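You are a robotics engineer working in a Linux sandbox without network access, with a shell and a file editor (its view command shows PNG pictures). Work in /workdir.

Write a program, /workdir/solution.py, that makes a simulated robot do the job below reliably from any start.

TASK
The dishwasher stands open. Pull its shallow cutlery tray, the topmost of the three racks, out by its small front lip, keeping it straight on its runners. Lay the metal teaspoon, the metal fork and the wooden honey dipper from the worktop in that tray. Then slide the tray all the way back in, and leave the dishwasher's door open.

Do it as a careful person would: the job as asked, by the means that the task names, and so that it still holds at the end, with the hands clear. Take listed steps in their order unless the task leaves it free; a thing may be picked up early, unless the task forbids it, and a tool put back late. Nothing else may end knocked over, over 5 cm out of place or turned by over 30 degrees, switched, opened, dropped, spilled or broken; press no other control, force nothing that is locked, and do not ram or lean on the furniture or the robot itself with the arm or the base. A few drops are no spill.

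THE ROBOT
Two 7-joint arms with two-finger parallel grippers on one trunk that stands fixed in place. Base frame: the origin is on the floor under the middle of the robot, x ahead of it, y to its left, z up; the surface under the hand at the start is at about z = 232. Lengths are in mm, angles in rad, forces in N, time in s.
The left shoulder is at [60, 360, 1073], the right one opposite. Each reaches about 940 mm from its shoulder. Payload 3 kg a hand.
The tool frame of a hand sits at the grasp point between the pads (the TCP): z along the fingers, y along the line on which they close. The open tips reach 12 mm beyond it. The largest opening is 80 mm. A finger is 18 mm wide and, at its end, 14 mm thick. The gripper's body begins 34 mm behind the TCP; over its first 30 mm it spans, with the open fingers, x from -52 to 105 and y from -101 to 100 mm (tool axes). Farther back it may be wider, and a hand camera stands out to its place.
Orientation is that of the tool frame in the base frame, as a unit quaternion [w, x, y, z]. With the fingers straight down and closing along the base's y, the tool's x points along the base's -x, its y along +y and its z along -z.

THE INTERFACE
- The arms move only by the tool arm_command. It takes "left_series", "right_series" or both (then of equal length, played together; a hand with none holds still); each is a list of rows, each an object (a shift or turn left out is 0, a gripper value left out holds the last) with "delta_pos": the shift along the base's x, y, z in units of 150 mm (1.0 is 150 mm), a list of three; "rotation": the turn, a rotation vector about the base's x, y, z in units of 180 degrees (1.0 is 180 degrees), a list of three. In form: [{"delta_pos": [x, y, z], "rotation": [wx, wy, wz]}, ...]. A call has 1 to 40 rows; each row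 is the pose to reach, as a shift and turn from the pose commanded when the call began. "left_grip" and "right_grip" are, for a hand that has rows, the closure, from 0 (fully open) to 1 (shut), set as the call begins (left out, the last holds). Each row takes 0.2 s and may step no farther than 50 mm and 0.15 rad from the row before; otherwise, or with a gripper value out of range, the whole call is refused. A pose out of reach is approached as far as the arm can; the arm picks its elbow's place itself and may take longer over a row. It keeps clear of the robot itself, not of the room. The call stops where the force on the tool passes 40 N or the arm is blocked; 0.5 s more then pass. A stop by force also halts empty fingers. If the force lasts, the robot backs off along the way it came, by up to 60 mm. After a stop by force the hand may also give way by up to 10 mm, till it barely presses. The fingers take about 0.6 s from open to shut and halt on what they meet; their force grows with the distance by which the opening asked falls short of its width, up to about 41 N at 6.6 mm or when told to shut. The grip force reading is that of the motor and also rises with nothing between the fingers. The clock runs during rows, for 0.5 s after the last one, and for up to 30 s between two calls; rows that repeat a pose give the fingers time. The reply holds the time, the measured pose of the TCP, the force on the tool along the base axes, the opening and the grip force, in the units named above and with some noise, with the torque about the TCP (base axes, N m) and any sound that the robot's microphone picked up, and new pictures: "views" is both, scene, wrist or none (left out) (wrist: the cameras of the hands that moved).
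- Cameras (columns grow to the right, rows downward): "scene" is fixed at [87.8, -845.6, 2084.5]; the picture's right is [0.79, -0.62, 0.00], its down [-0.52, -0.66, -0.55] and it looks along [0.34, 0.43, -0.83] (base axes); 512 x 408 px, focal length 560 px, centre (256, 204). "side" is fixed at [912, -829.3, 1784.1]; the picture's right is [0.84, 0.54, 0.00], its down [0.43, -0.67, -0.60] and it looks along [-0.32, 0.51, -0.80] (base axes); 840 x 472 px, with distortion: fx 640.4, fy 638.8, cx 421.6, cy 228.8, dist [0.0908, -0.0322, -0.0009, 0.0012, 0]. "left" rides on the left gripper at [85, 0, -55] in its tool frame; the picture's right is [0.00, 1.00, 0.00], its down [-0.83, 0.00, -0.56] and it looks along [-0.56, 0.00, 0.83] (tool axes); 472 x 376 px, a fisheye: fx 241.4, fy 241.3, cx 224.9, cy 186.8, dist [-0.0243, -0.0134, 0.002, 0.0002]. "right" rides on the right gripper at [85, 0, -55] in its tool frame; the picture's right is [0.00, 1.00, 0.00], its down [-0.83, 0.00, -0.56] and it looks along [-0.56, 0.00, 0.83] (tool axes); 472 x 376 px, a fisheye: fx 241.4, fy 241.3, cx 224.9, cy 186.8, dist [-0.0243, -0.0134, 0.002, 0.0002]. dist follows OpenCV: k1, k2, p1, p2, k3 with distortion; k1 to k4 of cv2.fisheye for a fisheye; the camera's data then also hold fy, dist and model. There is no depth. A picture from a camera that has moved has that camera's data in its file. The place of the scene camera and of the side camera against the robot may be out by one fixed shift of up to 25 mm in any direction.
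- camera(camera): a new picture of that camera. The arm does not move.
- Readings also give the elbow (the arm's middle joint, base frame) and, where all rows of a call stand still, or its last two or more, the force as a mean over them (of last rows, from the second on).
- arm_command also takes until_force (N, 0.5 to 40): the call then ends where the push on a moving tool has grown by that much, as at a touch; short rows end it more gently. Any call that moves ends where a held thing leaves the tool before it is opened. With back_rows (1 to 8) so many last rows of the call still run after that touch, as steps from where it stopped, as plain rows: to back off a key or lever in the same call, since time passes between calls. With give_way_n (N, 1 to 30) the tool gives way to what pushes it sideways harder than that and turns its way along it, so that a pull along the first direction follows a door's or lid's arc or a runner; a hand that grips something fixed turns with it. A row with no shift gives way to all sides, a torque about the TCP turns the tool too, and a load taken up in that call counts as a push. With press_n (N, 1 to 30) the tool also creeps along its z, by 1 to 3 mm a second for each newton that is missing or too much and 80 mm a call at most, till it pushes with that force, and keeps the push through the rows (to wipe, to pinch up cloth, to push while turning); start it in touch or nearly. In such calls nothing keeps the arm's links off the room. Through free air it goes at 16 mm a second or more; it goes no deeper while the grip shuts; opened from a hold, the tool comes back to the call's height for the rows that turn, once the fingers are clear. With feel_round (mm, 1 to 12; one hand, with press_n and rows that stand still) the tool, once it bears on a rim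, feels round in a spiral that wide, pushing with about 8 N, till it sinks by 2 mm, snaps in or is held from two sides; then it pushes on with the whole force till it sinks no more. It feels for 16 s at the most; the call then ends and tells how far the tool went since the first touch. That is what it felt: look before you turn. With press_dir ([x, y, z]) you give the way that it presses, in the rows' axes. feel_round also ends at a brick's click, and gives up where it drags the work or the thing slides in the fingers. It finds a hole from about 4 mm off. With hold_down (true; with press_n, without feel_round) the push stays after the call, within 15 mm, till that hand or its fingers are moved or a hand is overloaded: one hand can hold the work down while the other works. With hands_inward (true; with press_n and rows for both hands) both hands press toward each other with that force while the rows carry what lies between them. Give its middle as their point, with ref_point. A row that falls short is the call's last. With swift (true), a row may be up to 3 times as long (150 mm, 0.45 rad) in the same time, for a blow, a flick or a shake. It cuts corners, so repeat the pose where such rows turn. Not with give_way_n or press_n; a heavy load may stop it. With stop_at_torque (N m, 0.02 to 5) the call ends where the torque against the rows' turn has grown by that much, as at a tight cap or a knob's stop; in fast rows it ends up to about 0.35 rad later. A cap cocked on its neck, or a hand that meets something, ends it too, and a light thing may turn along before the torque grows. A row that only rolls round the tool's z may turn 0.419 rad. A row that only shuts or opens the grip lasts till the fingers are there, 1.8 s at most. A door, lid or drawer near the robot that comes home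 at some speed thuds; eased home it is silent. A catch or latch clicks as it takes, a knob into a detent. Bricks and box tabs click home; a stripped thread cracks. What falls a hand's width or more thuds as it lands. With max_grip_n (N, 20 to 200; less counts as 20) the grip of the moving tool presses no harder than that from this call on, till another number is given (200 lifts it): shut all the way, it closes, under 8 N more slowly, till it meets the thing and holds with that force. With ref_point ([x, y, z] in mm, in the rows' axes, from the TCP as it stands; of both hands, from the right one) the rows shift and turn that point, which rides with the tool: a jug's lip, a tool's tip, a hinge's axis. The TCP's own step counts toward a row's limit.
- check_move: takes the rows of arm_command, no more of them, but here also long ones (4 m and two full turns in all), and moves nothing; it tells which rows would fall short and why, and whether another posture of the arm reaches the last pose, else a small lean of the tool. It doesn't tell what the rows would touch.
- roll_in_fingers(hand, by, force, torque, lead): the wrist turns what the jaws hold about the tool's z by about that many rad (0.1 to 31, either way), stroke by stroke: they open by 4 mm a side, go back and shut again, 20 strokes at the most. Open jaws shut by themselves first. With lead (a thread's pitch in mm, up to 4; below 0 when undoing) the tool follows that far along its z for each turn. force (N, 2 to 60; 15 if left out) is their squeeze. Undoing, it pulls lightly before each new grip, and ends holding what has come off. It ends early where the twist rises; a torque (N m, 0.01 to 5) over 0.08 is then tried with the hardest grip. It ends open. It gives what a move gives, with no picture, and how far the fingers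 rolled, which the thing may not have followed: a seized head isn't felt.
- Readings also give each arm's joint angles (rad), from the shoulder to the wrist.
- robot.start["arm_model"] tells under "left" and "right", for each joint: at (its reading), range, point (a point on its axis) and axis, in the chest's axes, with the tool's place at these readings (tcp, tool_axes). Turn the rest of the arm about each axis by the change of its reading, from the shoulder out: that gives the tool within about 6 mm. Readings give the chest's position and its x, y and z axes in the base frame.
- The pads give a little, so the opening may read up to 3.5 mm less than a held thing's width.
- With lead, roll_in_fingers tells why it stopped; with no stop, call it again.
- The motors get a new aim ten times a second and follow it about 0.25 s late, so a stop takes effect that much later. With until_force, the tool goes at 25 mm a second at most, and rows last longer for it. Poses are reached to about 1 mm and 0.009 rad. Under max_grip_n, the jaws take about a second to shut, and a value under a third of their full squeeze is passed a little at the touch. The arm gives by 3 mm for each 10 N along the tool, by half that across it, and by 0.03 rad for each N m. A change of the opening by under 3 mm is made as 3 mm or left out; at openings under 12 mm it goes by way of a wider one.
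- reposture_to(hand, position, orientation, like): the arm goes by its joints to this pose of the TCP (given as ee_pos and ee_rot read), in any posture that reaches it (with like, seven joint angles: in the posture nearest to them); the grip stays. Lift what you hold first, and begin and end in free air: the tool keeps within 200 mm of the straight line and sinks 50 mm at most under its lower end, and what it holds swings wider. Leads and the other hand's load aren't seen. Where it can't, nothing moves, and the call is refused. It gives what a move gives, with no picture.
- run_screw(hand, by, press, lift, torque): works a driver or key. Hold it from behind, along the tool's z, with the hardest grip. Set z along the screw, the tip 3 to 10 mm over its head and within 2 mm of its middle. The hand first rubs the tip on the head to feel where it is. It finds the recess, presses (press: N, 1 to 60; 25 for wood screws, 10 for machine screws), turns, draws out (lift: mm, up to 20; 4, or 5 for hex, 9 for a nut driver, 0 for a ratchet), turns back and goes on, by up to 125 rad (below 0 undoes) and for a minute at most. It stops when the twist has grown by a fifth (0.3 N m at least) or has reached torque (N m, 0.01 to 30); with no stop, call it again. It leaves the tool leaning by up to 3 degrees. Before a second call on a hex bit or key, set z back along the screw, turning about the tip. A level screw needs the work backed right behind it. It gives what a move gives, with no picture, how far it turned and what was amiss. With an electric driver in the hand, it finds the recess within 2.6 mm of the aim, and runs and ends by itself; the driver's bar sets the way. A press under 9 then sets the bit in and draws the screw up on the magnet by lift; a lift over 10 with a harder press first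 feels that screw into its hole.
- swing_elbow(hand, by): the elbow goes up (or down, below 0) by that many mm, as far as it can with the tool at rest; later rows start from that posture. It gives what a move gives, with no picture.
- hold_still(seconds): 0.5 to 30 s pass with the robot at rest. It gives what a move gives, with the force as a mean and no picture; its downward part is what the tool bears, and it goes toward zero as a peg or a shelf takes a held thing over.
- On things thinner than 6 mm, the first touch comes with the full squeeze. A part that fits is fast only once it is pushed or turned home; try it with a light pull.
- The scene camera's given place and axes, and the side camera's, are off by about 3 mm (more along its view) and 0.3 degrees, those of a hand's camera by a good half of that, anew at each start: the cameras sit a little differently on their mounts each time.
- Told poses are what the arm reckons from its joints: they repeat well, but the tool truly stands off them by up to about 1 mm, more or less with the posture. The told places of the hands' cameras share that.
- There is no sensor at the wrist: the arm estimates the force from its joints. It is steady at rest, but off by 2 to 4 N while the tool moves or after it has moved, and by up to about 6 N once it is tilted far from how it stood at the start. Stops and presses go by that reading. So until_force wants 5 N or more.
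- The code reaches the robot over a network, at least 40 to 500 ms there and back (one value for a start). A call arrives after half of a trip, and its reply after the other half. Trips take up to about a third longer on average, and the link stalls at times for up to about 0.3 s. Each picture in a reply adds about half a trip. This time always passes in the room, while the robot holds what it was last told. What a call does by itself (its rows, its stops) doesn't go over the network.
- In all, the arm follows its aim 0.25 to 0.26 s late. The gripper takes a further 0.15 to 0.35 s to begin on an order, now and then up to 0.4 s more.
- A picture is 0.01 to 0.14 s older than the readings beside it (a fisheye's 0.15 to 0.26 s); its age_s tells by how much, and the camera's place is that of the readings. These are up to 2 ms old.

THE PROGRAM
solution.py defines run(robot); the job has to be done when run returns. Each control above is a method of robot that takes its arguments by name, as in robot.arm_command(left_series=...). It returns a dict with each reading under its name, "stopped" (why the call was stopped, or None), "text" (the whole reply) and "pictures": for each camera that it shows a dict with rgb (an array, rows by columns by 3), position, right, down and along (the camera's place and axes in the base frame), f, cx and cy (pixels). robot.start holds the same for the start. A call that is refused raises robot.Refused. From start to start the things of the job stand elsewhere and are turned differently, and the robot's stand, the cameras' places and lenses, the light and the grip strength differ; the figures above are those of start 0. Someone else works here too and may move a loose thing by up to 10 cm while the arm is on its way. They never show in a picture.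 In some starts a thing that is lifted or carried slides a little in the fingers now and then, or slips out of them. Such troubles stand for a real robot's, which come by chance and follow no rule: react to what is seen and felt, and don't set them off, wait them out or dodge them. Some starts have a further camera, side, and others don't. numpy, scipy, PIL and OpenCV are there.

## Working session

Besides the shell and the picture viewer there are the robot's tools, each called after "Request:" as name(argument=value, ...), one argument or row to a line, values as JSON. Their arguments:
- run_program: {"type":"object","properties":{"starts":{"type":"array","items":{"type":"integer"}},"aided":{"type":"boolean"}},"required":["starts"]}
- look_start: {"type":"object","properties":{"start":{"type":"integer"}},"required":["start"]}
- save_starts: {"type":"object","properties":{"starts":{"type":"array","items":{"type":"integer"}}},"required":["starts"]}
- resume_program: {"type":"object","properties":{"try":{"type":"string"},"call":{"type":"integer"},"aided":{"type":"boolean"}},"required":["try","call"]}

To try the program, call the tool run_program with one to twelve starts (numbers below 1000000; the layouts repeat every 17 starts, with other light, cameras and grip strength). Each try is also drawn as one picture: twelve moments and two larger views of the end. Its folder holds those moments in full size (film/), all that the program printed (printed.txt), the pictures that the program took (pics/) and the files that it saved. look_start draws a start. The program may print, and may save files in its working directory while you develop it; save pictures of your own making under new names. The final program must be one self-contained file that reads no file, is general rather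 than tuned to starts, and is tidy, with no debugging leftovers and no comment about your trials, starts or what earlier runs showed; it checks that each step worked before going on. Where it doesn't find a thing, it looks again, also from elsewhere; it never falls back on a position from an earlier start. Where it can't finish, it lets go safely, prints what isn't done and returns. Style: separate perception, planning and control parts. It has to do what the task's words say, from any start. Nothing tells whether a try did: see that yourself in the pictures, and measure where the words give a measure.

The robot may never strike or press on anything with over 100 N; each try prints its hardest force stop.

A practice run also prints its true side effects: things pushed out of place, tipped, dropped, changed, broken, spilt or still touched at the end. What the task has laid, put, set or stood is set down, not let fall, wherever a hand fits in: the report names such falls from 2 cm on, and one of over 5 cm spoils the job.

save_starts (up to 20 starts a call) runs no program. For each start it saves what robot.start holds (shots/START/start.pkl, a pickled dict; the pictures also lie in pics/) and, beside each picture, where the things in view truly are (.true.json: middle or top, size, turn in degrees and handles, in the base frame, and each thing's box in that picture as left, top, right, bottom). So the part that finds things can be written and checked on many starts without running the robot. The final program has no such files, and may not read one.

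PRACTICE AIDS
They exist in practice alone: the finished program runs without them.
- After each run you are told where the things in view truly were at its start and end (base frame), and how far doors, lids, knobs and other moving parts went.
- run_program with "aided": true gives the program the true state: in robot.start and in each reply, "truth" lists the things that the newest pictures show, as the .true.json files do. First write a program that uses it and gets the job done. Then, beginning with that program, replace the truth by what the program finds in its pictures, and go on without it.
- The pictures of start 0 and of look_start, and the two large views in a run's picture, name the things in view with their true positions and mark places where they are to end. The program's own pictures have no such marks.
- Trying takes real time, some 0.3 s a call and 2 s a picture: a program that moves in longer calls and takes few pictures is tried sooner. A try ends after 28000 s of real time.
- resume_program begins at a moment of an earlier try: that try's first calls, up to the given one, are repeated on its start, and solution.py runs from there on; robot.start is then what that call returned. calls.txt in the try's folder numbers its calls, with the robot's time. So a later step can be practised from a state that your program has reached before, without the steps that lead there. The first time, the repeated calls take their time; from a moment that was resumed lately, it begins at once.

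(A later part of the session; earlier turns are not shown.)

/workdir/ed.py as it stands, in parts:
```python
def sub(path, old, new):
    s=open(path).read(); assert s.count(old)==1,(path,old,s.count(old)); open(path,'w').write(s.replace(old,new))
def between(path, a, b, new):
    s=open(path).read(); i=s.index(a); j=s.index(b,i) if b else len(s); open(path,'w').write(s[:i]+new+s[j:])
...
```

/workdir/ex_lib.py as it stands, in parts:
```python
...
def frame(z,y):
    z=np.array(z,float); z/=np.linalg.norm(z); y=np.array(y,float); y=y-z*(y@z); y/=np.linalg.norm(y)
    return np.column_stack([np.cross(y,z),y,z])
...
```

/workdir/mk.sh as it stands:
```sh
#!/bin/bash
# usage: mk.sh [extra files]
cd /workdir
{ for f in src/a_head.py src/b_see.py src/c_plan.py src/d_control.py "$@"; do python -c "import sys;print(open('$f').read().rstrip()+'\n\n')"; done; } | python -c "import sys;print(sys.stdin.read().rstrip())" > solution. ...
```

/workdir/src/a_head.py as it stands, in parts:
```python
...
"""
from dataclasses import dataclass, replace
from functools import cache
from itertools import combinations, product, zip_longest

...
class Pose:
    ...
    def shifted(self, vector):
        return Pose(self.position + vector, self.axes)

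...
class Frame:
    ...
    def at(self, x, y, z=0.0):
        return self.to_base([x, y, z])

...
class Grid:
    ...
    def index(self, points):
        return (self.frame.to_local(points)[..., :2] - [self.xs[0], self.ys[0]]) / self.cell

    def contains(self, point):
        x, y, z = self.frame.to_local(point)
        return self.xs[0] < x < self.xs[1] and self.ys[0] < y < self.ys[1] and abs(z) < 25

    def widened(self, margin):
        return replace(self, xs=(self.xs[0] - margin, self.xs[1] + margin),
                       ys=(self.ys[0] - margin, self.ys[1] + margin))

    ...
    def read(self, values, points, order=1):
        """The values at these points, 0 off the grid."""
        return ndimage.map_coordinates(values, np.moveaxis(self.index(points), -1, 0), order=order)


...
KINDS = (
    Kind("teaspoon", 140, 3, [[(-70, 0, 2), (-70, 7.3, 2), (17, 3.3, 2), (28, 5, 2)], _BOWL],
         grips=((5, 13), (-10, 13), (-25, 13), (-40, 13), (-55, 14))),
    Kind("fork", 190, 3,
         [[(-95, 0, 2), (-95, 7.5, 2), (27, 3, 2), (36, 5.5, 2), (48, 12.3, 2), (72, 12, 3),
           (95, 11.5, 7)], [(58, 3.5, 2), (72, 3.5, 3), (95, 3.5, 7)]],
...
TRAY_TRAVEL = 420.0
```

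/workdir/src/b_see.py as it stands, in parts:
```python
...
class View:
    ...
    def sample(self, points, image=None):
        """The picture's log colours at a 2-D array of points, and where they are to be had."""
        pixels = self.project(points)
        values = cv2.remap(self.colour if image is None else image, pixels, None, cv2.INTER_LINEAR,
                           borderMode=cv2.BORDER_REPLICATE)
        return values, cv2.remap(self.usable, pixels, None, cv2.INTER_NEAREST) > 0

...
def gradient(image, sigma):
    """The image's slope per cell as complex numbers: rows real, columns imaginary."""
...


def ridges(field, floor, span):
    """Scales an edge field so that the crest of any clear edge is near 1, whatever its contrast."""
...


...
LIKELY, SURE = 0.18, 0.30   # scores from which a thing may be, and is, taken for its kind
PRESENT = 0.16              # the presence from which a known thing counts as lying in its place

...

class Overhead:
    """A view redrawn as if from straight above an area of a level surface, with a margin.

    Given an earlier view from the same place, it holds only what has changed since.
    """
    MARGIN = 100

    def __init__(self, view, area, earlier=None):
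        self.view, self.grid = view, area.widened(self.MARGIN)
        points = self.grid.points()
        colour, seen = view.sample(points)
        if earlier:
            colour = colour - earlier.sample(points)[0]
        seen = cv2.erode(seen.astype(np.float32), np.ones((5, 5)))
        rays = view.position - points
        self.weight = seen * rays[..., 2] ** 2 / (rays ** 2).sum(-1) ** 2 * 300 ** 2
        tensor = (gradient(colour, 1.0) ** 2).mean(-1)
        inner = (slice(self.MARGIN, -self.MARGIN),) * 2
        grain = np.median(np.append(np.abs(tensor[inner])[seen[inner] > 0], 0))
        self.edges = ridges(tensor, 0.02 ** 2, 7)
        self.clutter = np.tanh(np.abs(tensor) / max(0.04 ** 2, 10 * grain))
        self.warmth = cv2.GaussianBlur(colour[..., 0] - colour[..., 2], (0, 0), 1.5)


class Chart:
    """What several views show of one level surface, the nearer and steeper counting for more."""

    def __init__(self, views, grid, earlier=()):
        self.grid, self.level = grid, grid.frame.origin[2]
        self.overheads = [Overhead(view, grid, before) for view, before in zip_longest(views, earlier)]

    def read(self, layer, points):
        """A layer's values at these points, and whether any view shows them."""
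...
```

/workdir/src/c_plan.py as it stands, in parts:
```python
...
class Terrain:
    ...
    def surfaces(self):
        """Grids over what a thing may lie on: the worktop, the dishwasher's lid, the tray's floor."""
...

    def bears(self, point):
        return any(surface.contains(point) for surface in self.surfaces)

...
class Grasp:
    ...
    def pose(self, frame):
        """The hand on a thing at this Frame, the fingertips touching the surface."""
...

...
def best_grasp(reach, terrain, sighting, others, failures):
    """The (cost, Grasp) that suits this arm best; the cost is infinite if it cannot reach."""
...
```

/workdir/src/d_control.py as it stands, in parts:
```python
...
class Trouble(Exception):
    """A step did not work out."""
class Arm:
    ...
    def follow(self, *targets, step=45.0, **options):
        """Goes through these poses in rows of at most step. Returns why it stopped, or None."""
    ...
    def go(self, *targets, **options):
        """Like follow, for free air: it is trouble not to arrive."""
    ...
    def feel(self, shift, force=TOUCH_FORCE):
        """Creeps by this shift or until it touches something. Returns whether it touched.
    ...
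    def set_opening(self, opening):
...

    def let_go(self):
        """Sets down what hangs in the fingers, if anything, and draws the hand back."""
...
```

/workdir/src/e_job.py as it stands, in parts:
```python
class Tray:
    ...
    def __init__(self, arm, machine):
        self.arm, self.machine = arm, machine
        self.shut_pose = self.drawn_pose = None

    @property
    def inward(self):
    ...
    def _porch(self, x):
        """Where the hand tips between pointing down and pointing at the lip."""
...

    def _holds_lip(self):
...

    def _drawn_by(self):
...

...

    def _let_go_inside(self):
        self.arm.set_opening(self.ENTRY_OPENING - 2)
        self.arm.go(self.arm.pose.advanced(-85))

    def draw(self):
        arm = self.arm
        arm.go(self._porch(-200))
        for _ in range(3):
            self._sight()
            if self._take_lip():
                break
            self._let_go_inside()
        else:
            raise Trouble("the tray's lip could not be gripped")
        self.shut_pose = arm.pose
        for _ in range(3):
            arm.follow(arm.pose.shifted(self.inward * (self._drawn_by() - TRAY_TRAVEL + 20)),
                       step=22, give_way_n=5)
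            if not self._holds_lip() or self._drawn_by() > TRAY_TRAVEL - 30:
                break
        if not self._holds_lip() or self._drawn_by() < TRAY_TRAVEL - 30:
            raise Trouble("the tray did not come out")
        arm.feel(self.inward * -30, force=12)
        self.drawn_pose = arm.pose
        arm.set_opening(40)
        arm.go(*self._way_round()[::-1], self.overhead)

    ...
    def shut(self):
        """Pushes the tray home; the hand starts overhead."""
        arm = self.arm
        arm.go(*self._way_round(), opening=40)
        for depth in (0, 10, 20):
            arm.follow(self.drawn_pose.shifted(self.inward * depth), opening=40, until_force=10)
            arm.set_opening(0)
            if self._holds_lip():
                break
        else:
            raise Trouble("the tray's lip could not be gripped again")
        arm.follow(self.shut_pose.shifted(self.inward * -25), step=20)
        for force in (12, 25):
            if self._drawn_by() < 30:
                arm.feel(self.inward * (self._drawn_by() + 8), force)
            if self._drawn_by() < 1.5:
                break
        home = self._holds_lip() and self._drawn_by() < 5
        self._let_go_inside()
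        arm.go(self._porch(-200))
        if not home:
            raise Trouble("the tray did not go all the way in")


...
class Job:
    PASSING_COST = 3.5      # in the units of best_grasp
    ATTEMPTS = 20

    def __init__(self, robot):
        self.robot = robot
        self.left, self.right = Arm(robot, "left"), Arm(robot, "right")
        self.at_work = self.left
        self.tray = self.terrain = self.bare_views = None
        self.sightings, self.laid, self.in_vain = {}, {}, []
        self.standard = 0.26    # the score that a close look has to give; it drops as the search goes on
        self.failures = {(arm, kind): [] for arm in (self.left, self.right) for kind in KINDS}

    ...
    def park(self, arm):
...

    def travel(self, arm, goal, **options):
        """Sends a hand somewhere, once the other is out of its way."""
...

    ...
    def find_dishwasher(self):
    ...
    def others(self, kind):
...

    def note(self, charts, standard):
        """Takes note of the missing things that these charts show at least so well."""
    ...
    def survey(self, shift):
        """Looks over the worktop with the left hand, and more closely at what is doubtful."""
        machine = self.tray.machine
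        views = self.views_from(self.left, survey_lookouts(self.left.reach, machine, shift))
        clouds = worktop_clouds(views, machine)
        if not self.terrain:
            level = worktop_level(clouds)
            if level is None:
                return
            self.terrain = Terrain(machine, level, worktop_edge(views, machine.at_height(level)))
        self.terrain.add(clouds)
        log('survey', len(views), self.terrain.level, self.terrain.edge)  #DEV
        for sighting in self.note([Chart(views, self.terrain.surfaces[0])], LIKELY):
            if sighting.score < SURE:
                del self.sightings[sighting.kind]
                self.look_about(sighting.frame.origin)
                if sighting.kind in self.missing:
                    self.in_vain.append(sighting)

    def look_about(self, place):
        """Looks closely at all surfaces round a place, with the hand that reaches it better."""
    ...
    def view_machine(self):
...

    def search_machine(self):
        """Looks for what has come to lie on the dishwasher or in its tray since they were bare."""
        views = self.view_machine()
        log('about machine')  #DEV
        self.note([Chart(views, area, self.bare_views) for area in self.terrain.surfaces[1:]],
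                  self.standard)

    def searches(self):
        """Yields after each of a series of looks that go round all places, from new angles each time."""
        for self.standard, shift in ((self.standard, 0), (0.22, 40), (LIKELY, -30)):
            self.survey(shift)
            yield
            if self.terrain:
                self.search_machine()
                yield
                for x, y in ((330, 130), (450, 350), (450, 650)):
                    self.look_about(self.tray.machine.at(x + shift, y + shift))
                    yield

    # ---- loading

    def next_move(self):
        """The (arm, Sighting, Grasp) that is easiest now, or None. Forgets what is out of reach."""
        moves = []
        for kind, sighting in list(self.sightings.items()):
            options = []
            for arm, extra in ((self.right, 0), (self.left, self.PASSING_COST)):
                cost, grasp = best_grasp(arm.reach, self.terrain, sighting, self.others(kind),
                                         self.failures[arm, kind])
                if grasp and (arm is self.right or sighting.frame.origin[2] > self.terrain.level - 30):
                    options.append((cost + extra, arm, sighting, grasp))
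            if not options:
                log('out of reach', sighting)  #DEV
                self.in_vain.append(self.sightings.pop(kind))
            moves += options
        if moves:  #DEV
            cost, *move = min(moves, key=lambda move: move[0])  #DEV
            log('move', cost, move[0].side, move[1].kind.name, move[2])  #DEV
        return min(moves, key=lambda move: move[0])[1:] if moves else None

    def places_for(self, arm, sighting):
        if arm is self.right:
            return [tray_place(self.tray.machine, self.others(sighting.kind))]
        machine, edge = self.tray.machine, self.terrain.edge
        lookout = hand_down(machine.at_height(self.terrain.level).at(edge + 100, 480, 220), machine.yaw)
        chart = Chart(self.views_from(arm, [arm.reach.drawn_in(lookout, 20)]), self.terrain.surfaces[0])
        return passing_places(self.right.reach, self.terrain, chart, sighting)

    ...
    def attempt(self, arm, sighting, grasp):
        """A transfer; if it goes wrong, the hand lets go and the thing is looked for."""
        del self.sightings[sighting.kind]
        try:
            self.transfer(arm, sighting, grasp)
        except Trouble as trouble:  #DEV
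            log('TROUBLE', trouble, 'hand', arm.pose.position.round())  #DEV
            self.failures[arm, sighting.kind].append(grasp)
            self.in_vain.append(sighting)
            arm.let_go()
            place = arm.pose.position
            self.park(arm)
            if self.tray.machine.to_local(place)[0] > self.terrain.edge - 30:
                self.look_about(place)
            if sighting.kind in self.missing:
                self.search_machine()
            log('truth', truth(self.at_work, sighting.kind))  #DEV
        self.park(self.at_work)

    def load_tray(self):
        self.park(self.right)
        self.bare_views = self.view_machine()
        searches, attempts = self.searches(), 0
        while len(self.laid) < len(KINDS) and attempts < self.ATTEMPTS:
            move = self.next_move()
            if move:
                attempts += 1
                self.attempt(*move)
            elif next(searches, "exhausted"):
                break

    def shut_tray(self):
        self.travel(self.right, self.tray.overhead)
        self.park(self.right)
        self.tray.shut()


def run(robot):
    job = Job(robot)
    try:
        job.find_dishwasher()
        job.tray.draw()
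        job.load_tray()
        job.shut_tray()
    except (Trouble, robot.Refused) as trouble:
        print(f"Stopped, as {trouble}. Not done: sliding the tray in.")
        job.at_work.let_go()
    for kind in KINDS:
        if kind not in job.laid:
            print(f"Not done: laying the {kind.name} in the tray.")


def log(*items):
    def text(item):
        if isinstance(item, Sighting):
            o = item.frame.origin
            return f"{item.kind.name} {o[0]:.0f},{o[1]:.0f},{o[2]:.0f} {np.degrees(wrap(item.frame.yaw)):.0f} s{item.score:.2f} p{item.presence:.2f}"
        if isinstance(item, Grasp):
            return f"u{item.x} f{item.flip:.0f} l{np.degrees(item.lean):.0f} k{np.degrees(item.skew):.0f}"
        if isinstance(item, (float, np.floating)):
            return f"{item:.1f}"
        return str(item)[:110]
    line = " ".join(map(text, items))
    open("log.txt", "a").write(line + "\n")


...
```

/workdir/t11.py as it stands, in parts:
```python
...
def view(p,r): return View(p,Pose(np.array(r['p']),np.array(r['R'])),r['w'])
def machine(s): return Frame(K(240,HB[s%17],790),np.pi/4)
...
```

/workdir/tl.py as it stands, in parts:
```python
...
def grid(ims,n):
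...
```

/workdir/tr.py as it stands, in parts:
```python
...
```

```bash
cd /workdir && cat ed.py && cp -r src src_v2 && cat > e30.py <<'EOF'
from ed import *
sub(A,"from dataclasses import dataclass, replace\nfrom functools import cache\n","from contextlib import suppress\nfrom dataclasses import dataclass, replace\nfrom functools import cache, partial\n")
between(B,"class Overhead:","class Chart:",'''class Overhead:
    """A view redrawn as if from straight above an area of a level surface, with a margin.

    Given an earlier view from the same place, it holds only what has changed since.
    """
    MARGIN = 100

    def __init__(self, view, area, earlier=None):
        self.view, self.grid = view, area.widened(self.MARGIN)
        points = self.grid.points()
        colour, seen = view.sample(points)
        if earlier:
            colour = colour - earlier.sample(points)[0]
        blur, faint, busy = (1.9, 0.025, 0.06) if earlier else (1.0, 0.02, 0.04)
        seen = cv2.erode(seen.astype(np.float32), np.ones((5, 5)))
        rays = view.position - points
        self.weight = seen * rays[..., 2] ** 2 / (rays ** 2).sum(-1) ** 2 * 300 ** 2
        tensor = (gradient(colour, blur) ** 2).mean(-1)
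        inner = (slice(self.MARGIN, -self.MARGIN),) * 2
        grain = np.median(np.append(np.abs(tensor[inner])[seen[inner] > 0], 0))
        self.edges = ridges(tensor, faint ** 2, 7)
        self.clutter = np.tanh(np.abs(tensor) / max(busy ** 2, 10 * grain))
        self.warmth = cv2.GaussianBlur(colour[..., 0] - colour[..., 2], (0, 0), 1.5)


''')
EOF
python e30.py && sed -n '/^class Overhead/,/^class Chart/p' src/b_see.py | tail -8
```

```text
def sub(path, old, new):
    s=open(path).read(); assert s.count(old)==1,(path,old,s.count(old)); open(path,'w').write(s.replace(old,new))
def between(path, a, b, new):
    s=open(path).read(); i=s.index(a); j=s.index(b,i) if b else len(s); open(path,'w').write(s[:i]+new+s[j:])
A,B,C,D,E='src/a_head.py','src/b_see.py','src/c_plan.py','src/d_control.py','src/e_job.py'
        inner = (slice(self.MARGIN, -self.MARGIN),) * 2
        grain = np.median(np.append(np.abs(tensor[inner])[seen[inner] > 0], 0))
        self.edges = ridges(tensor, faint ** 2, 7)
        self.clutter = np.tanh(np.abs(tensor) / max(busy ** 2, 10 * grain))
        self.warmth = cv2.GaussianBlur(colour[..., 0] - colour[..., 2], (0, 0), 1.5)


class Chart:
```

```bash
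cd /workdir && cat > e31.py <<'EOF'
from ed import *
sub(E,'''        self.shut_pose = self.drawn_pose = None
''','''        self.shut_pose = self.drawn_pose = None
        self.is_home_again = False
''')
between(E,'''        self.shut_pose = arm.pose
''','''        arm.feel(self.inward * -30, force=12)''','''        self.shut_pose = arm.pose
        for _ in range(4):
            if not self._holds_lip():
                self._catch_lip()
            arm.follow(arm.pose.shifted(self.inward * (self._drawn_by() - TRAY_TRAVEL + 20)),
                       step=22, give_way_n=5)
            if self._holds_lip() and self._drawn_by() > TRAY_TRAVEL - 30:
                break
        else:
            raise Trouble("the tray did not come out")
''')
sub(E,'''    def _let_go_inside(self):''','''    def _catch_lip(self):
        """Goes after a lip that has slipped out of the fingers, along the runners."""
        self.arm.set_opening(self.ENTRY_OPENING)
        self.arm.follow(self.shut_pose.shifted(self.inward * -self._drawn_by()))
        self.arm.feel(self.inward * self._drawn_by(), force=8)
        self.arm.set_opening(0)
        if not self._holds_lip():
            raise Trouble("the tray's lip slipped out of the fingers")

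    def _let_go_inside(self):''')
sub(E,'''        home = self._holds_lip() and self._drawn_by() < 5
        self._let_go_inside()
        arm.go(self._porch(-200))
        if not home:
            raise Trouble("the tray did not go all the way in")
''','''        self.is_home_again = self._holds_lip() and self._drawn_by() < 5
        self._let_go_inside()
        arm.go(self._porch(-200))
''')
sub(E,'''    PASSING_COST = 3.5      # in the units of best_grasp
    ATTEMPTS = 20
''','''    PASSING_COST = 3.5      # in the units of best_grasp
    CRAMPED_COST = 15.0
    STEPS = 36              # of fetching or searching, at the most
''')
sub(E,'''        self.note([Chart(views, area, self.bare_views) for area in self.terrain.surfaces[1:]],
                  self.standard)
''','''        self.note([Chart(views, area, self.bare_views) for area in self.terrain.surfaces[1:]], CHANGED)
''')
sub(B,'''PRESENT = 0.16 ''','''CHANGED = 0.20              # the score that will do on a chart of changes
PRESENT = 0.16 ''')
between(E,'''    def searches(self):''','''    # ---- loading''','''    def searches(self):
        """Looks to take, which go round all places, from new angles and less choosy each time."""
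        for self.standard, shift in ((self.standard, 0), (0.22, 40), (LIKELY, -30)):
            yield partial(self.survey, shift)
            if self.terrain:
                yield self.search_machine
                for x, y in ((330, 130), (450, 350), (450, 650)):
                    yield partial(self.look_about, self.tray.machine.at(x + shift, y + shift))

''')
between(E,'''    def next_move(self):''','''    def places_for(''','''    def moves_for(self, sighting):
        """The (cost, arm, Sighting, Grasp) for each arm that can take a thing."""
        arms = [(self.right, 0)]
        if sighting.frame.origin[2] > self.terrain.level - 30:
            arms.append((self.left, self.PASSING_COST))
        for arm, extra in arms:
            cost, grasp = best_grasp(arm.reach, self.terrain, sighting, self.others(sighting.kind),
                                     self.failures[arm, sighting.kind])
            if grasp:
                yield cost + extra, arm, sighting, grasp

    def next_move(self):
        """The (arm, Sighting, Grasp) that is easiest now, or None.

        What is out of reach is forgotten. What has slipped into the tray is laid anew, unless it
        lies where the hand does not fit in.
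        """
        moves = []
        for kind, sighting in list(self.sightings.items()):
            options = list(self.moves_for(sighting))
            if (self.terrain.surfaces[2].contains(sighting.frame.origin) and self.failures[self.right, kind]
                    and all(cost > self.CRAMPED_COST for cost, *_ in options)):
                log('accepted', sighting)  #DEV
                self.laid[kind] = self.sightings.pop(kind)
            elif options:
                moves += options
            else:
                log('out of reach', sighting)  #DEV
                self.in_vain.append(self.sightings.pop(kind))
        if moves:  #DEV
            cost, *move = min(moves, key=lambda move: move[0])  #DEV
            log('move', cost, move[0].side, move[1].kind.name, move[2])  #DEV
        return min(moves, key=lambda move: move[0])[1:] if moves else None

''')
sub(E,"self.terrain.edge - 30:\n                self.look_about","self.terrain.edge - 100:\n                self.look_about")
between(E,'''    def load_tray(self):''','''def log(''','''    def load_tray(self):
        self.park(self.right)
        self.bare_views = self.view_machine()
        searches = self.searches()
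        for _ in range(self.STEPS):
            move = self.next_move()
            step = partial(self.attempt, *move) if move else self.missing and next(searches, None)
            if not step:
                return
            try:
                step()
            except Trouble as trouble:  #DEV
                log('TROUBLE outer', trouble)  #DEV
                self.at_work.let_go()

    def shut_tray(self):
        self.travel(self.right, self.tray.overhead)
        self.park(self.right)
        self.tray.shut()

    def left_undone(self):
        steps = {"pulling the tray out": self.tray and self.tray.drawn_pose,
                 **{f"laying the {kind.name} in the tray": kind in self.laid for kind in KINDS},
                 "sliding the tray all the way in": self.tray and self.tray.is_home_again}
        return [step for step, done in steps.items() if not done]


def run(robot):
    job = Job(robot)
    try:
        job.find_dishwasher()
        job.tray.draw()
        job.load_tray()
        job.shut_tray()
    except (Trouble, robot.Refused) as trouble:
        print(f"Stopped, as {trouble}.")
        with suppress(robot.Refused):
            job.at_work.let_go()
    for step in job.left_undone():
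        print(f"Not done: {step}.")


''')
EOF
python e31.py && ./mk.sh src/e_job.py && python -c "import solution" && cat st.py && python - <<'EOF'
import glob,re
v=[]
for f in sorted(glob.glob('/workdir/runs/0[12]*/log.txt')):
    L=open(f).read().split('\n')
    for a,b in zip(L,L[1:]):
        if a.startswith('set') and b.startswith('again') and ',73' in b:
            m=re.search(r'p(-?[\d.]+)',b[b.index(' s'):])
            if m: v.append((float(m.group(1)),b.split()[1],f[14:26]))
print(len(v),sorted(v)[:12])
EOF
```

```text
import sys,glob,re,numpy as np
from tr import rd
for d in sorted(glob.glob(f'runs/{sys.argv[1]}_start*'),key=lambda d:int(d.split('start')[1])):
    L=open(d+'/log.txt').read().split('\n'); T=rd(d[5:]); s=int(d.split('start')[1])
    print(f'== {s} (L{s%17})', ' '.join('%s:%s'%(l.split()[1][:2],re.search(r's([\d.]+) p',l)[1][1:]) if l.startswith('seen') else '|about' for l in L if l.startswith(('seen','about'))))
    print('  ','; '.join(l[5:].replace('honey dipper','dip').replace('teaspoon','sp').replace('right','R').replace('left','L') for l in L if l.startswith('move')))
    for l in L:
        if l.startswith(('TROUBLE','repost','out of','truth')): print('   ',l[:150])
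    P=[float(re.search(r' p(-?[\d.]+)',l)[1]) for l in L if l.startswith('again')]
    q=np.array([r['q'] for r in T]); dn=[float(l.split()[2]) for l in L if l.startswith(('down True','set True'))]
    print('   minp',np.sort(P)[:3],'touch %.1f..%.1f'%(min(dn),max(dn)),'|q3|max %.2f q6min %.2f'%(np.abs(q[:,2]).max(),q[:,5].min()),'fmax %.0f'%max(np.linalg.norm(r['f']) for r in T))
41 [(0.19, 'honey', '022_start50/'), (0.19, 'teaspoon', '022_start50/'), (0.25, 'fork', '023_start51/'), (0.26, 'teaspoon', '021_start46/'), (0.28, 'honey', '016_start49/'), (0.29, 'fork', '016_start36/'), (0.29, 'fork', '016_start49/'), (0.3, 'honey', '023_start48/'), (0.32, 'fork', '023_start50/'), (0.32, 'teaspoon', '021_start47/'), (0.33, 'fork', '016_start41/'), (0.34, 'teaspoon', '018_start41/')]
```

```bash
cd /workdir && cat > e32.py <<'EOF'
from ed import *
sub(C,'''    def bears(self, point):''','''    def in_tray(self, point):
        return self.surfaces[2].contains(point)

    def bears(self, point):''')
sub(E,'''        What is out of reach is forgotten. What has slipped into the tray is laid anew, unless it
        lies where the hand does not fit in.
''','''        What is out of reach is forgotten. What has slipped into the tray is laid anew, unless the
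        hand does not fit in there or has tried that already.
''')
sub(E,'''            options = list(self.moves_for(sighting))
            if (self.terrain.surfaces[2].contains(sighting.frame.origin) and self.failures[self.right, kind]
                    and all(cost > self.CRAMPED_COST for cost, *_ in options)):
''','''            options = list(self.moves_for(sighting))
            cramped = all(cost > self.CRAMPED_COST for cost, *_ in options)
            mishaps = len(self.failures[self.right, kind])
            if self.terrain.in_tray(sighting.frame.origin) and mishaps >= (1 if cramped else 2):
''')
sub(E,'''            self.in_vain.append(sighting)
            arm.let_go()
''','''            if not self.terrain.in_tray(sighting.frame.origin):
                self.in_vain.append(sighting)
            arm.let_go()
''')
EOF
python e32.py && ./mk.sh src/e_job.py && python -c "import solution"; cat /tmp/x.py
```

```text
DROPS=[190,60,-60, 130,10,-150]; DROP_MOD=2
Job.ATTEMPTS=9
```

Request:
run_program(
  starts=[51,54,55,56,57,59,65,66,67],
  aided=true,
)

```text
start 51: the program ran to its end; ended at 382 s after 168 calls; force stops 0; side effects: none; picture: runs/024_start51/film.png
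truly, at the start (base frame, mm): teaspoon middle [664.0, 274.0, 901.0], turned -125.0 degrees; table fork middle [690.0, 109.0, 901.0], turned -150.0 degrees; honey dipper middle [757.0, 57.0, 909.0], turned -134.0 degrees; panel clip middle [878.0, 97.0, 903.0], turned 5.0 degrees; stubby orange screwdriver middle [946.0, -10.0, 908.0], turned -37.0 degrees; driver bit middle [931.0, -42.0, 900.0], turned -17.0 degrees; dishwasher filter middle [955.0, 295.0, 956.0], turned -33.0 degrees; drill chuck middle [1049.0, -91.0, 1097.0], turned to 0.0 degrees (shut 0.0, open 360.0)
truly, at the end (base frame, mm): dishwasher cutlery rack middle [934.0, -194.0, 734.0], slid to 0.0 (shut 0.0, open 420.0); teaspoon middle [809.0, -281.0, 739.0], turned -45.0 degrees; table fork middle [918.0, -176.0, 739.0], turned 135.0 degrees; honey dipper middle [862.0, -232.0, 742.0], turned 132.0 degrees
truly, parts that move: drill chuck turns from 0 (shut) to 360 (open) degrees: 0 at the start, 0 to 0 on the way, 0 at the end; dishwasher cutlery rack slides from 0 (shut) to 420 (open) mm: 0 at the start, 0 to 420 on the way, 0 at the end; dishwasher upper rack slides from 0 (shut) to 420 (open) mm: 0 at the start, 0 to 0 on the way, 0 at the end; upper spray arm turns from 0 (shut) to 360 (open) degrees: 0 at the start, 0 to 0 on the way, 0 at the end; drill battery catch turns from 0 (shut) to 10 (open) degrees: -0 at the start, -0 to -0 on the way, -0 at the end

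start 54: the program ran to its end; ended at 368 s after 135 calls; force stops 0; side effects: none; picture: runs/024_start54/film.png
truly, at the start (base frame, mm): teaspoon middle [719.0, 72.0, 901.0], turned 62.0 degrees; table fork middle [706.0, 194.0, 901.0], turned -133.0 degrees; honey dipper middle [672.0, 249.0, 909.0], turned -117.0 degrees; torx screw middle [857.0, 142.0, 901.0], turned -35.0 degrees; torx screw middle [885.0, 146.0, 901.0], turned 12.0 degrees; panel clip middle [878.0, 97.0, 903.0], turned 5.0 degrees; torx screw middle [789.0, -19.0, 901.0], turned 34.0 degrees; torx screw middle [914.0, 111.0, 901.0], turned 59.0 degrees; torx screw middle [889.0, 38.0, 901.0], turned 106.0 degrees; dishwasher filter middle [955.0, 295.0, 956.0], turned -33.0 degrees; torx screw middle [892.0, 10.0, 901.0], turned 153.0 degrees; torx screw middle [899.0, -16.0, 901.0], turned -160.0 degrees; stubby orange screwdriver middle [946.0, -10.0, 908.0], turned -37.0 degrees; torx screw middle [893.0, -62.0, 901.0], turned -113.0 degrees; driver bit middle [931.0, -42.0, 900.0], turned -17.0 degrees
truly, at the end (base frame, mm): dishwasher cutlery rack middle [934.0, -194.0, 734.0], slid to 0.0 (shut 0.0, open 420.0); teaspoon middle [917.0, -175.0, 739.0], turned -45.0 degrees; table fork middle [865.0, -227.0, 739.0], turned -45.0 degrees; honey dipper middle [810.0, -280.0, 747.0], turned -46.0 degrees
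truly, parts that move: dishwasher upper rack slides from 0 (shut) to 420 (open) mm: 0 at the start, 0 to 0 on the way, 0 at the end; dishwasher cutlery rack slides from 0 (shut) to 420 (open) mm: 0 at the start, 0 to 420 on the way, 0 at the end; upper spray arm turns from 0 (shut) to 360 (open) degrees: 0 at the start, 0 to 0 on the way, 0 at the end; drill battery catch turns from 0 (shut) to 10 (open) degrees: -0 at the start, -0 to -0 on the way, -0 at the end; drill chuck turns from 0 (shut) to 360 (open) degrees: 0 at the start, 0 to 0 on the way, 0 at the end

start 55: the program ran to its end; ended at 1034 s after 397 calls; force stops 0; side effects: none; picture: runs/024_start55/film.png
truly, at the start (base frame, mm): teaspoon middle [790.0, 46.0, 901.0], turned 139.0 degrees; table fork middle [651.0, 165.0, 901.0], turned -137.0 degrees; honey dipper middle [662.0, 272.0, 909.0], turned -127.0 degrees; panel clip middle [878.0, 97.0, 903.0], turned 5.0 degrees; stubby orange screwdriver middle [946.0, -10.0, 908.0], turned -37.0 degrees
truly, at the end (base frame, mm): dishwasher cutlery rack middle [934.0, -194.0, 734.0], slid to 0.0 (shut 0.0, open 420.0); teaspoon middle [694.0, -278.0, 797.0], turned 135.0 degrees; table fork middle [918.0, -177.0, 739.0], turned 135.0 degrees; honey dipper middle [864.0, -228.0, 747.0], turned -45.0 degrees
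truly, parts that move: dishwasher cutlery rack slides from 0 (shut) to 420 (open) mm: 0 at the start, 0 to 420 on the way, 0 at the end; dishwasher upper rack slides from 0 (shut) to 420 (open) mm: 0 at the start, 0 to 0 on the way, 0 at the end; upper spray arm turns from 0 (shut) to 360 (open) degrees: 0 at the start, 0 to 0 on the way, -0 at the end; drill chuck turns from 0 (shut) to 360 (open) degrees: 0 at the start, 0 to 0 on the way, 0 at the end; drill battery catch turns from 0 (shut) to 10 (open) degrees: -0 at the start, -0 to -0 on the way, -0 at the end; tap lever turns from 0 (shut) to 60 (open) degrees: -0 at the start, -0 to -0 on the way, -0 at the end; kitchen tap spout turns from -52 (shut) to 42 (open) degrees: -46 at the start, -46 to -46 on the way, -46 at the end; drill trigger slides from 0 (shut) to 8 (open) mm: -0 at the start, -0 to -0 on the way, -0 at the end
Not done: laying the teaspoon in the tray.

start 56: the program ran to its end; ended at 899 s after 336 calls; force stops 1, the hardest at 83 N; side effects: none; picture: runs/024_start56/film.png
truly, at the start (base frame, mm): dishwasher cutlery rack middle [934.0, -195.0, 734.0], slid to 0.0 (shut 0.0, open 420.0); teaspoon middle [741.0, 44.0, 901.0], turned 1.0 degrees; table fork middle [728.0, 174.0, 901.0], turned -141.0 degrees; honey dipper middle [596.0, 210.0, 909.0], turned -72.0 degrees
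truly, at the end (base frame, mm): dishwasher cutlery rack middle [934.0, -194.0, 734.0], slid to 0.0 (shut 0.0, open 420.0); teaspoon middle [920.0, -179.0, 739.0], turned -44.0 degrees; table fork middle [817.0, -289.0, 739.0], turned 135.0 degrees; honey dipper middle [863.0, -229.0, 747.0], turned -45.0 degrees
truly, parts that move: dishwasher cutlery rack slides from 0 (shut) to 420 (open) mm: 0 at the start, 0 to 420 on the way, 0 at the end; drill direction switch slides from -5 (shut) to 5 (open) mm: 5 at the start, 5 to 5 on the way, 5 at the end; dishwasher upper rack slides from 0 (shut) to 420 (open) mm: 0 at the start, 0 to 0 on the way, 0 at the end; upper spray arm turns from 0 (shut) to 360 (open) degrees: 0 at the start, 0 to 0 on the way, -0 at the end; drill chuck turns from 0 (shut) to 360 (open) degrees: 0 at the start, 0 to 0 on the way, 0 at the end; drill battery catch turns from 0 (shut) to 10 (open) degrees: -0 at the start, -0 to -0 on the way, -0 at the end

start 57: the program ran to its end; ended at 610 s after 284 calls; force stops 0; side effects: none; picture: runs/024_start57/film.png
truly, at the start (base frame, mm): dishwasher cutlery rack middle [898.0, -160.0, 734.0], slid to 0.0 (shut 0.0, open 420.0); teaspoon middle [651.0, 320.0, 901.0], turned -146.0 degrees; table fork middle [665.0, 212.0, 901.0], turned 45.0 degrees; honey dipper middle [562.0, 260.0, 909.0], turned -49.0 degrees; panel clip middle [843.0, 132.0, 903.0], turned 5.0 degrees; stubby orange screwdriver middle [910.0, 25.0, 908.0], turned -37.0 degrees; driver bit middle [895.0, -7.0, 900.0], turned -17.0 degrees; dishwasher filter middle [919.0, 330.0, 956.0], turned -33.0 degrees; drill chuck middle [1013.0, -56.0, 1097.0], turned to 0.0 degrees (shut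 0.0, open 360.0); drill trigger middle [988.0, -119.0, 1051.0], slid to -0.0 (shut 0.0, open 8.0); drill direction switch middle [973.0, -142.0, 1063.0], slid to 5.0 (shut -5.0, open 5.0); cordless drill middle [980.0, -138.0, 1037.0], turned 68.0 degrees; small red screwdriver middle [1000.0, 60.0, 903.0], turned -139.0 degrees; lower spray arm middle [1008.0, 260.0, 907.0], turned 74.0 degrees
truly, at the end (base frame, mm): dishwasher cutlery rack middle [898.0, -159.0, 734.0], slid to 0.0 (shut 0.0, open 420.0); teaspoon middle [770.0, -242.0, 739.0], turned 135.0 degrees; table fork middle [877.0, -136.0, 739.0], turned -45.0 degrees; honey dipper middle [824.0, -188.0, 747.0], turned -46.0 degrees
truly, parts that move: dishwasher cutlery rack slides from 0 (shut) to 420 (open) mm: 0 at the start, 0 to 420 on the way, 0 at the end; drill chuck turns from 0 (shut) to 360 (open) degrees: 0 at the start, 0 to 0 on the way, 0 at the end; drill trigger slides from 0 (shut) to 8 (open) mm: -0 at the start, -0 to -0 on the way, -0 at the end; drill direction switch slides from -5 (shut) to 5 (open) mm: 5 at the start, 5 to 5 on the way, 5 at the end; dishwasher upper rack slides from 0 (shut) to 420 (open) mm: 0 at the start, 0 to 0 on the way, 0 at the end; upper spray arm turns from 0 (shut) to 360 (open) degrees: 0 at the start, 0 to 0 on the way, 0 at the end; drill battery catch turns from 0 (shut) to 10 (open) degrees: -0 at the start, -0 to -0 on the way, -0 at the end

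start 59: the program ran to its end; ended at 272 s after 115 calls; force stops 0; side effects: none; picture: runs/024_start59/film.png
truly, at the start (base frame, mm): dishwasher cutlery rack middle [898.0, -160.0, 734.0], slid to 0.0 (shut 0.0, open 420.0); teaspoon middle [658.0, 120.0, 901.0], turned 46.0 degrees; table fork middle [665.0, 212.0, 901.0], turned 45.0 degrees; honey dipper middle [605.0, 233.0, 909.0], turned -130.0 degrees; panel clip middle [843.0, 132.0, 903.0], turned 5.0 degrees; stubby orange screwdriver middle [910.0, 25.0, 908.0], turned -37.0 degrees
truly, at the end (base frame, mm): dishwasher cutlery rack middle [898.0, -159.0, 734.0], slid to 0.0 (shut 0.0, open 420.0); teaspoon middle [883.0, -143.0, 739.0], turned -45.0 degrees; table fork middle [776.0, -248.0, 739.0], turned 135.0 degrees; honey dipper middle [831.0, -198.0, 747.0], turned 135.0 degrees
truly, parts that move: dishwasher cutlery rack slides from 0 (shut) to 420 (open) mm: 0 at the start, 0 to 420 on the way, 0 at the end; drill direction switch slides from -5 (shut) to 5 (open) mm: 5 at the start, 5 to 5 on the way, 5 at the end; drill trigger slides from 0 (shut) to 8 (open) mm: -0 at the start, -0 to -0 on the way, -0 at the end; dishwasher upper rack slides from 0 (shut) to 420 (open) mm: 0 at the start, 0 to 0 on the way, 0 at the end; upper spray arm turns from 0 (shut) to 360 (open) degrees: 0 at the start, 0 to 0 on the way, 0 at the end; drill chuck turns from 0 (shut) to 360 (open) degrees: 0 at the start, 0 to 0 on the way, 0 at the end; drill battery catch turns from 0 (shut) to 10 (open) degrees: -0 at the start, -0 to -0 on the way, -0 at the end

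start 65: the program ran to its end; ended at 296 s after 131 calls; force stops 0; side effects: none; picture: runs/024_start65/film.png
truly, at the start (base frame, mm): teaspoon middle [751.0, 93.0, 901.0], turned 2.0 degrees; table fork middle [700.0, 177.0, 901.0], turned 45.0 degrees; honey dipper middle [593.0, 180.0, 909.0], turned -130.0 degrees; panel clip middle [878.0, 96.0, 903.0], turned 5.0 degrees; stubby orange screwdriver middle [946.0, -10.0, 908.0], turned -37.0 degrees; driver bit middle [931.0, -42.0, 900.0], turned -17.0 degrees; dishwasher filter middle [955.0, 295.0, 956.0], turned -33.0 degrees; drill chuck middle [1049.0, -91.0, 1097.0], turned to 0.0 degrees (shut 0.0, open 360.0); drill direction switch middle [1009.0, -177.0, 1063.0], slid to 5.0 (shut -5.0, open 5.0); drill trigger middle [1023.0, -154.0, 1051.0], slid to -0.0 (shut 0.0, open 8.0); cordless drill middle [1016.0, -173.0, 1037.0], turned 68.0 degrees
truly, at the end (base frame, mm): dishwasher cutlery rack middle [934.0, -195.0, 734.0], slid to 0.0 (shut 0.0, open 420.0); teaspoon middle [867.0, -233.0, 739.0], turned -45.0 degrees; table fork middle [816.0, -286.0, 739.0], turned 135.0 degrees; honey dipper middle [919.0, -179.0, 747.0], turned 134.0 degrees
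truly, parts that move: drill chuck turns from 0 (shut) to 360 (open) degrees: 0 at the start, 0 to 0 on the way, 0 at the end; drill direction switch slides from -5 (shut) to 5 (open) mm: 5 at the start, 5 to 5 on the way, 5 at the end; drill trigger slides from 0 (shut) to 8 (open) mm: -0 at the start, -0 to -0 on the way, -0 at the end; dishwasher cutlery rack slides from 0 (shut) to 420 (open) mm: 0 at the start, 0 to 420 on the way, 0 at the end; dishwasher upper rack slides from 0 (shut) to 420 (open) mm: 0 at the start, 0 to 0 on the way, 0 at the end; upper spray arm turns from 0 (shut) to 360 (open) degrees: 0 at the start, 0 to 0 on the way, 0 at the end; drill battery catch turns from 0 (shut) to 10 (open) degrees: -0 at the start, -0 to -0 on the way, -0 at the end

start 66: the program ran to its end; ended at 70 s after 33 calls; force stops 0; side effects: none; picture: runs/024_start66/film.png
truly, at the start (base frame, mm): teaspoon middle [771.0, 78.0, 901.0], turned 45.0 degrees; table fork middle [830.0, 355.0, 901.0], turned -138.0 degrees; honey dipper middle [655.0, 131.0, 909.0], turned 37.0 degrees; panel clip middle [914.0, 61.0, 903.0], turned 5.0 degrees
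truly, at the end (base frame, mm): dishwasher cutlery rack middle [672.0, -527.0, 734.0], slid to 420.0 (shut 0.0, open 420.0); teaspoon middle [771.0, 78.0, 901.0], turned 45.0 degrees; dishwasher cutlery basket top [673.0, -526.0, 735.0], turned -45.0 degrees; table fork middle [830.0, 355.0, 901.0], turned -138.0 degrees; honey dipper middle [655.0, 131.0, 909.0], turned 37.0 degrees; cordless drill middle [1051.0, -208.0, 1037.0], turned 68.0 degrees; drill battery middle [1051.0, -209.0, 922.0], turned 68.0 degrees; drill battery catch middle [1073.0, -154.0, 924.0], turned to -0.0 degrees (shut 0.0, open 10.0); driver bit middle [966.0, -77.0, 900.0], turned -17.0 degrees; torx screw middle [824.0, -54.0, 901.0], turned 34.0 degrees; drill chuck middle [1084.0, -126.0, 1097.0], turned to 0.0 degrees (shut 0.0, open 360.0); stubby orange screwdriver middle [981.0, -45.0, 908.0], turned -37.0 degrees
truly, parts that move: dishwasher upper rack slides from 0 (shut) to 420 (open) mm: 0 at the start, 0 to 0 on the way, 0 at the end; dishwasher cutlery rack slides from 0 (shut) to 420 (open) mm: 0 at the start, 0 to 420 on the way, 420 at the end; upper spray arm turns from 0 (shut) to 360 (open) degrees: 0 at the start, 0 to 0 on the way, -0 at the end; drill battery catch turns from 0 (shut) to 10 (open) degrees: -0 at the start, -0 to -0 on the way, -0 at the end; drill chuck turns from 0 (shut) to 360 (open) degrees: 0 at the start, 0 to 0 on the way, 0 at the end
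Stopped, as the right hand did not get where it was sent: it fell short.
Not done: laying the teaspoon in the tray.
Not done: laying the fork in the tray.
Not done: laying the honey dipper in the tray.
Not done: sliding the tray all the way in.

start 67: the program ran to its end; ended at 417 s after 179 calls; force stops 0; side effects: none; picture: runs/024_start67/film.png
truly, at the start (base frame, mm): teaspoon middle [703.0, 61.0, 901.0], turned -107.0 degrees; table fork middle [665.0, 212.0, 901.0], turned 45.0 degrees; honey dipper middle [642.0, 263.0, 909.0], turned 52.0 degrees; panel clip middle [843.0, 132.0, 903.0], turned 5.0 degrees
truly, at the end (base frame, mm): dishwasher cutlery rack middle [898.0, -159.0, 734.0], slid to 0.0 (shut 0.0, open 420.0); teaspoon middle [881.0, -139.0, 739.0], turned 135.0 degrees; table fork middle [831.0, -194.0, 739.0], turned 135.0 degrees; honey dipper middle [780.0, -250.0, 747.0], turned 135.0 degrees
truly, parts that move: drill direction switch slides from -5 (shut) to 5 (open) mm: 5 at the start, 5 to 5 on the way, 5 at the end; dishwasher cutlery rack slides from 0 (shut) to 420 (open) mm: 0 at the start, 0 to 420 on the way, 0 at the end; dishwasher upper rack slides from 0 (shut) to 420 (open) mm: 0 at the start, 0 to 0 on the way, 0 at the end; upper spray arm turns from 0 (shut) to 360 (open) degrees: 0 at the start, 0 to 0 on the way, 0 at the end; drill trigger slides from 0 (shut) to 8 (open) mm: -0 at the start, -0 to -0 on the way, -0 at the end; drill chuck turns from 0 (shut) to 360 (open) degrees: 0 at the start, 0 to 0 on the way, 0 at the end; drill battery catch turns from 0 (shut) to 10 (open) degrees: -0 at the start, -0 to -0 on the way, -0 at the end
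```

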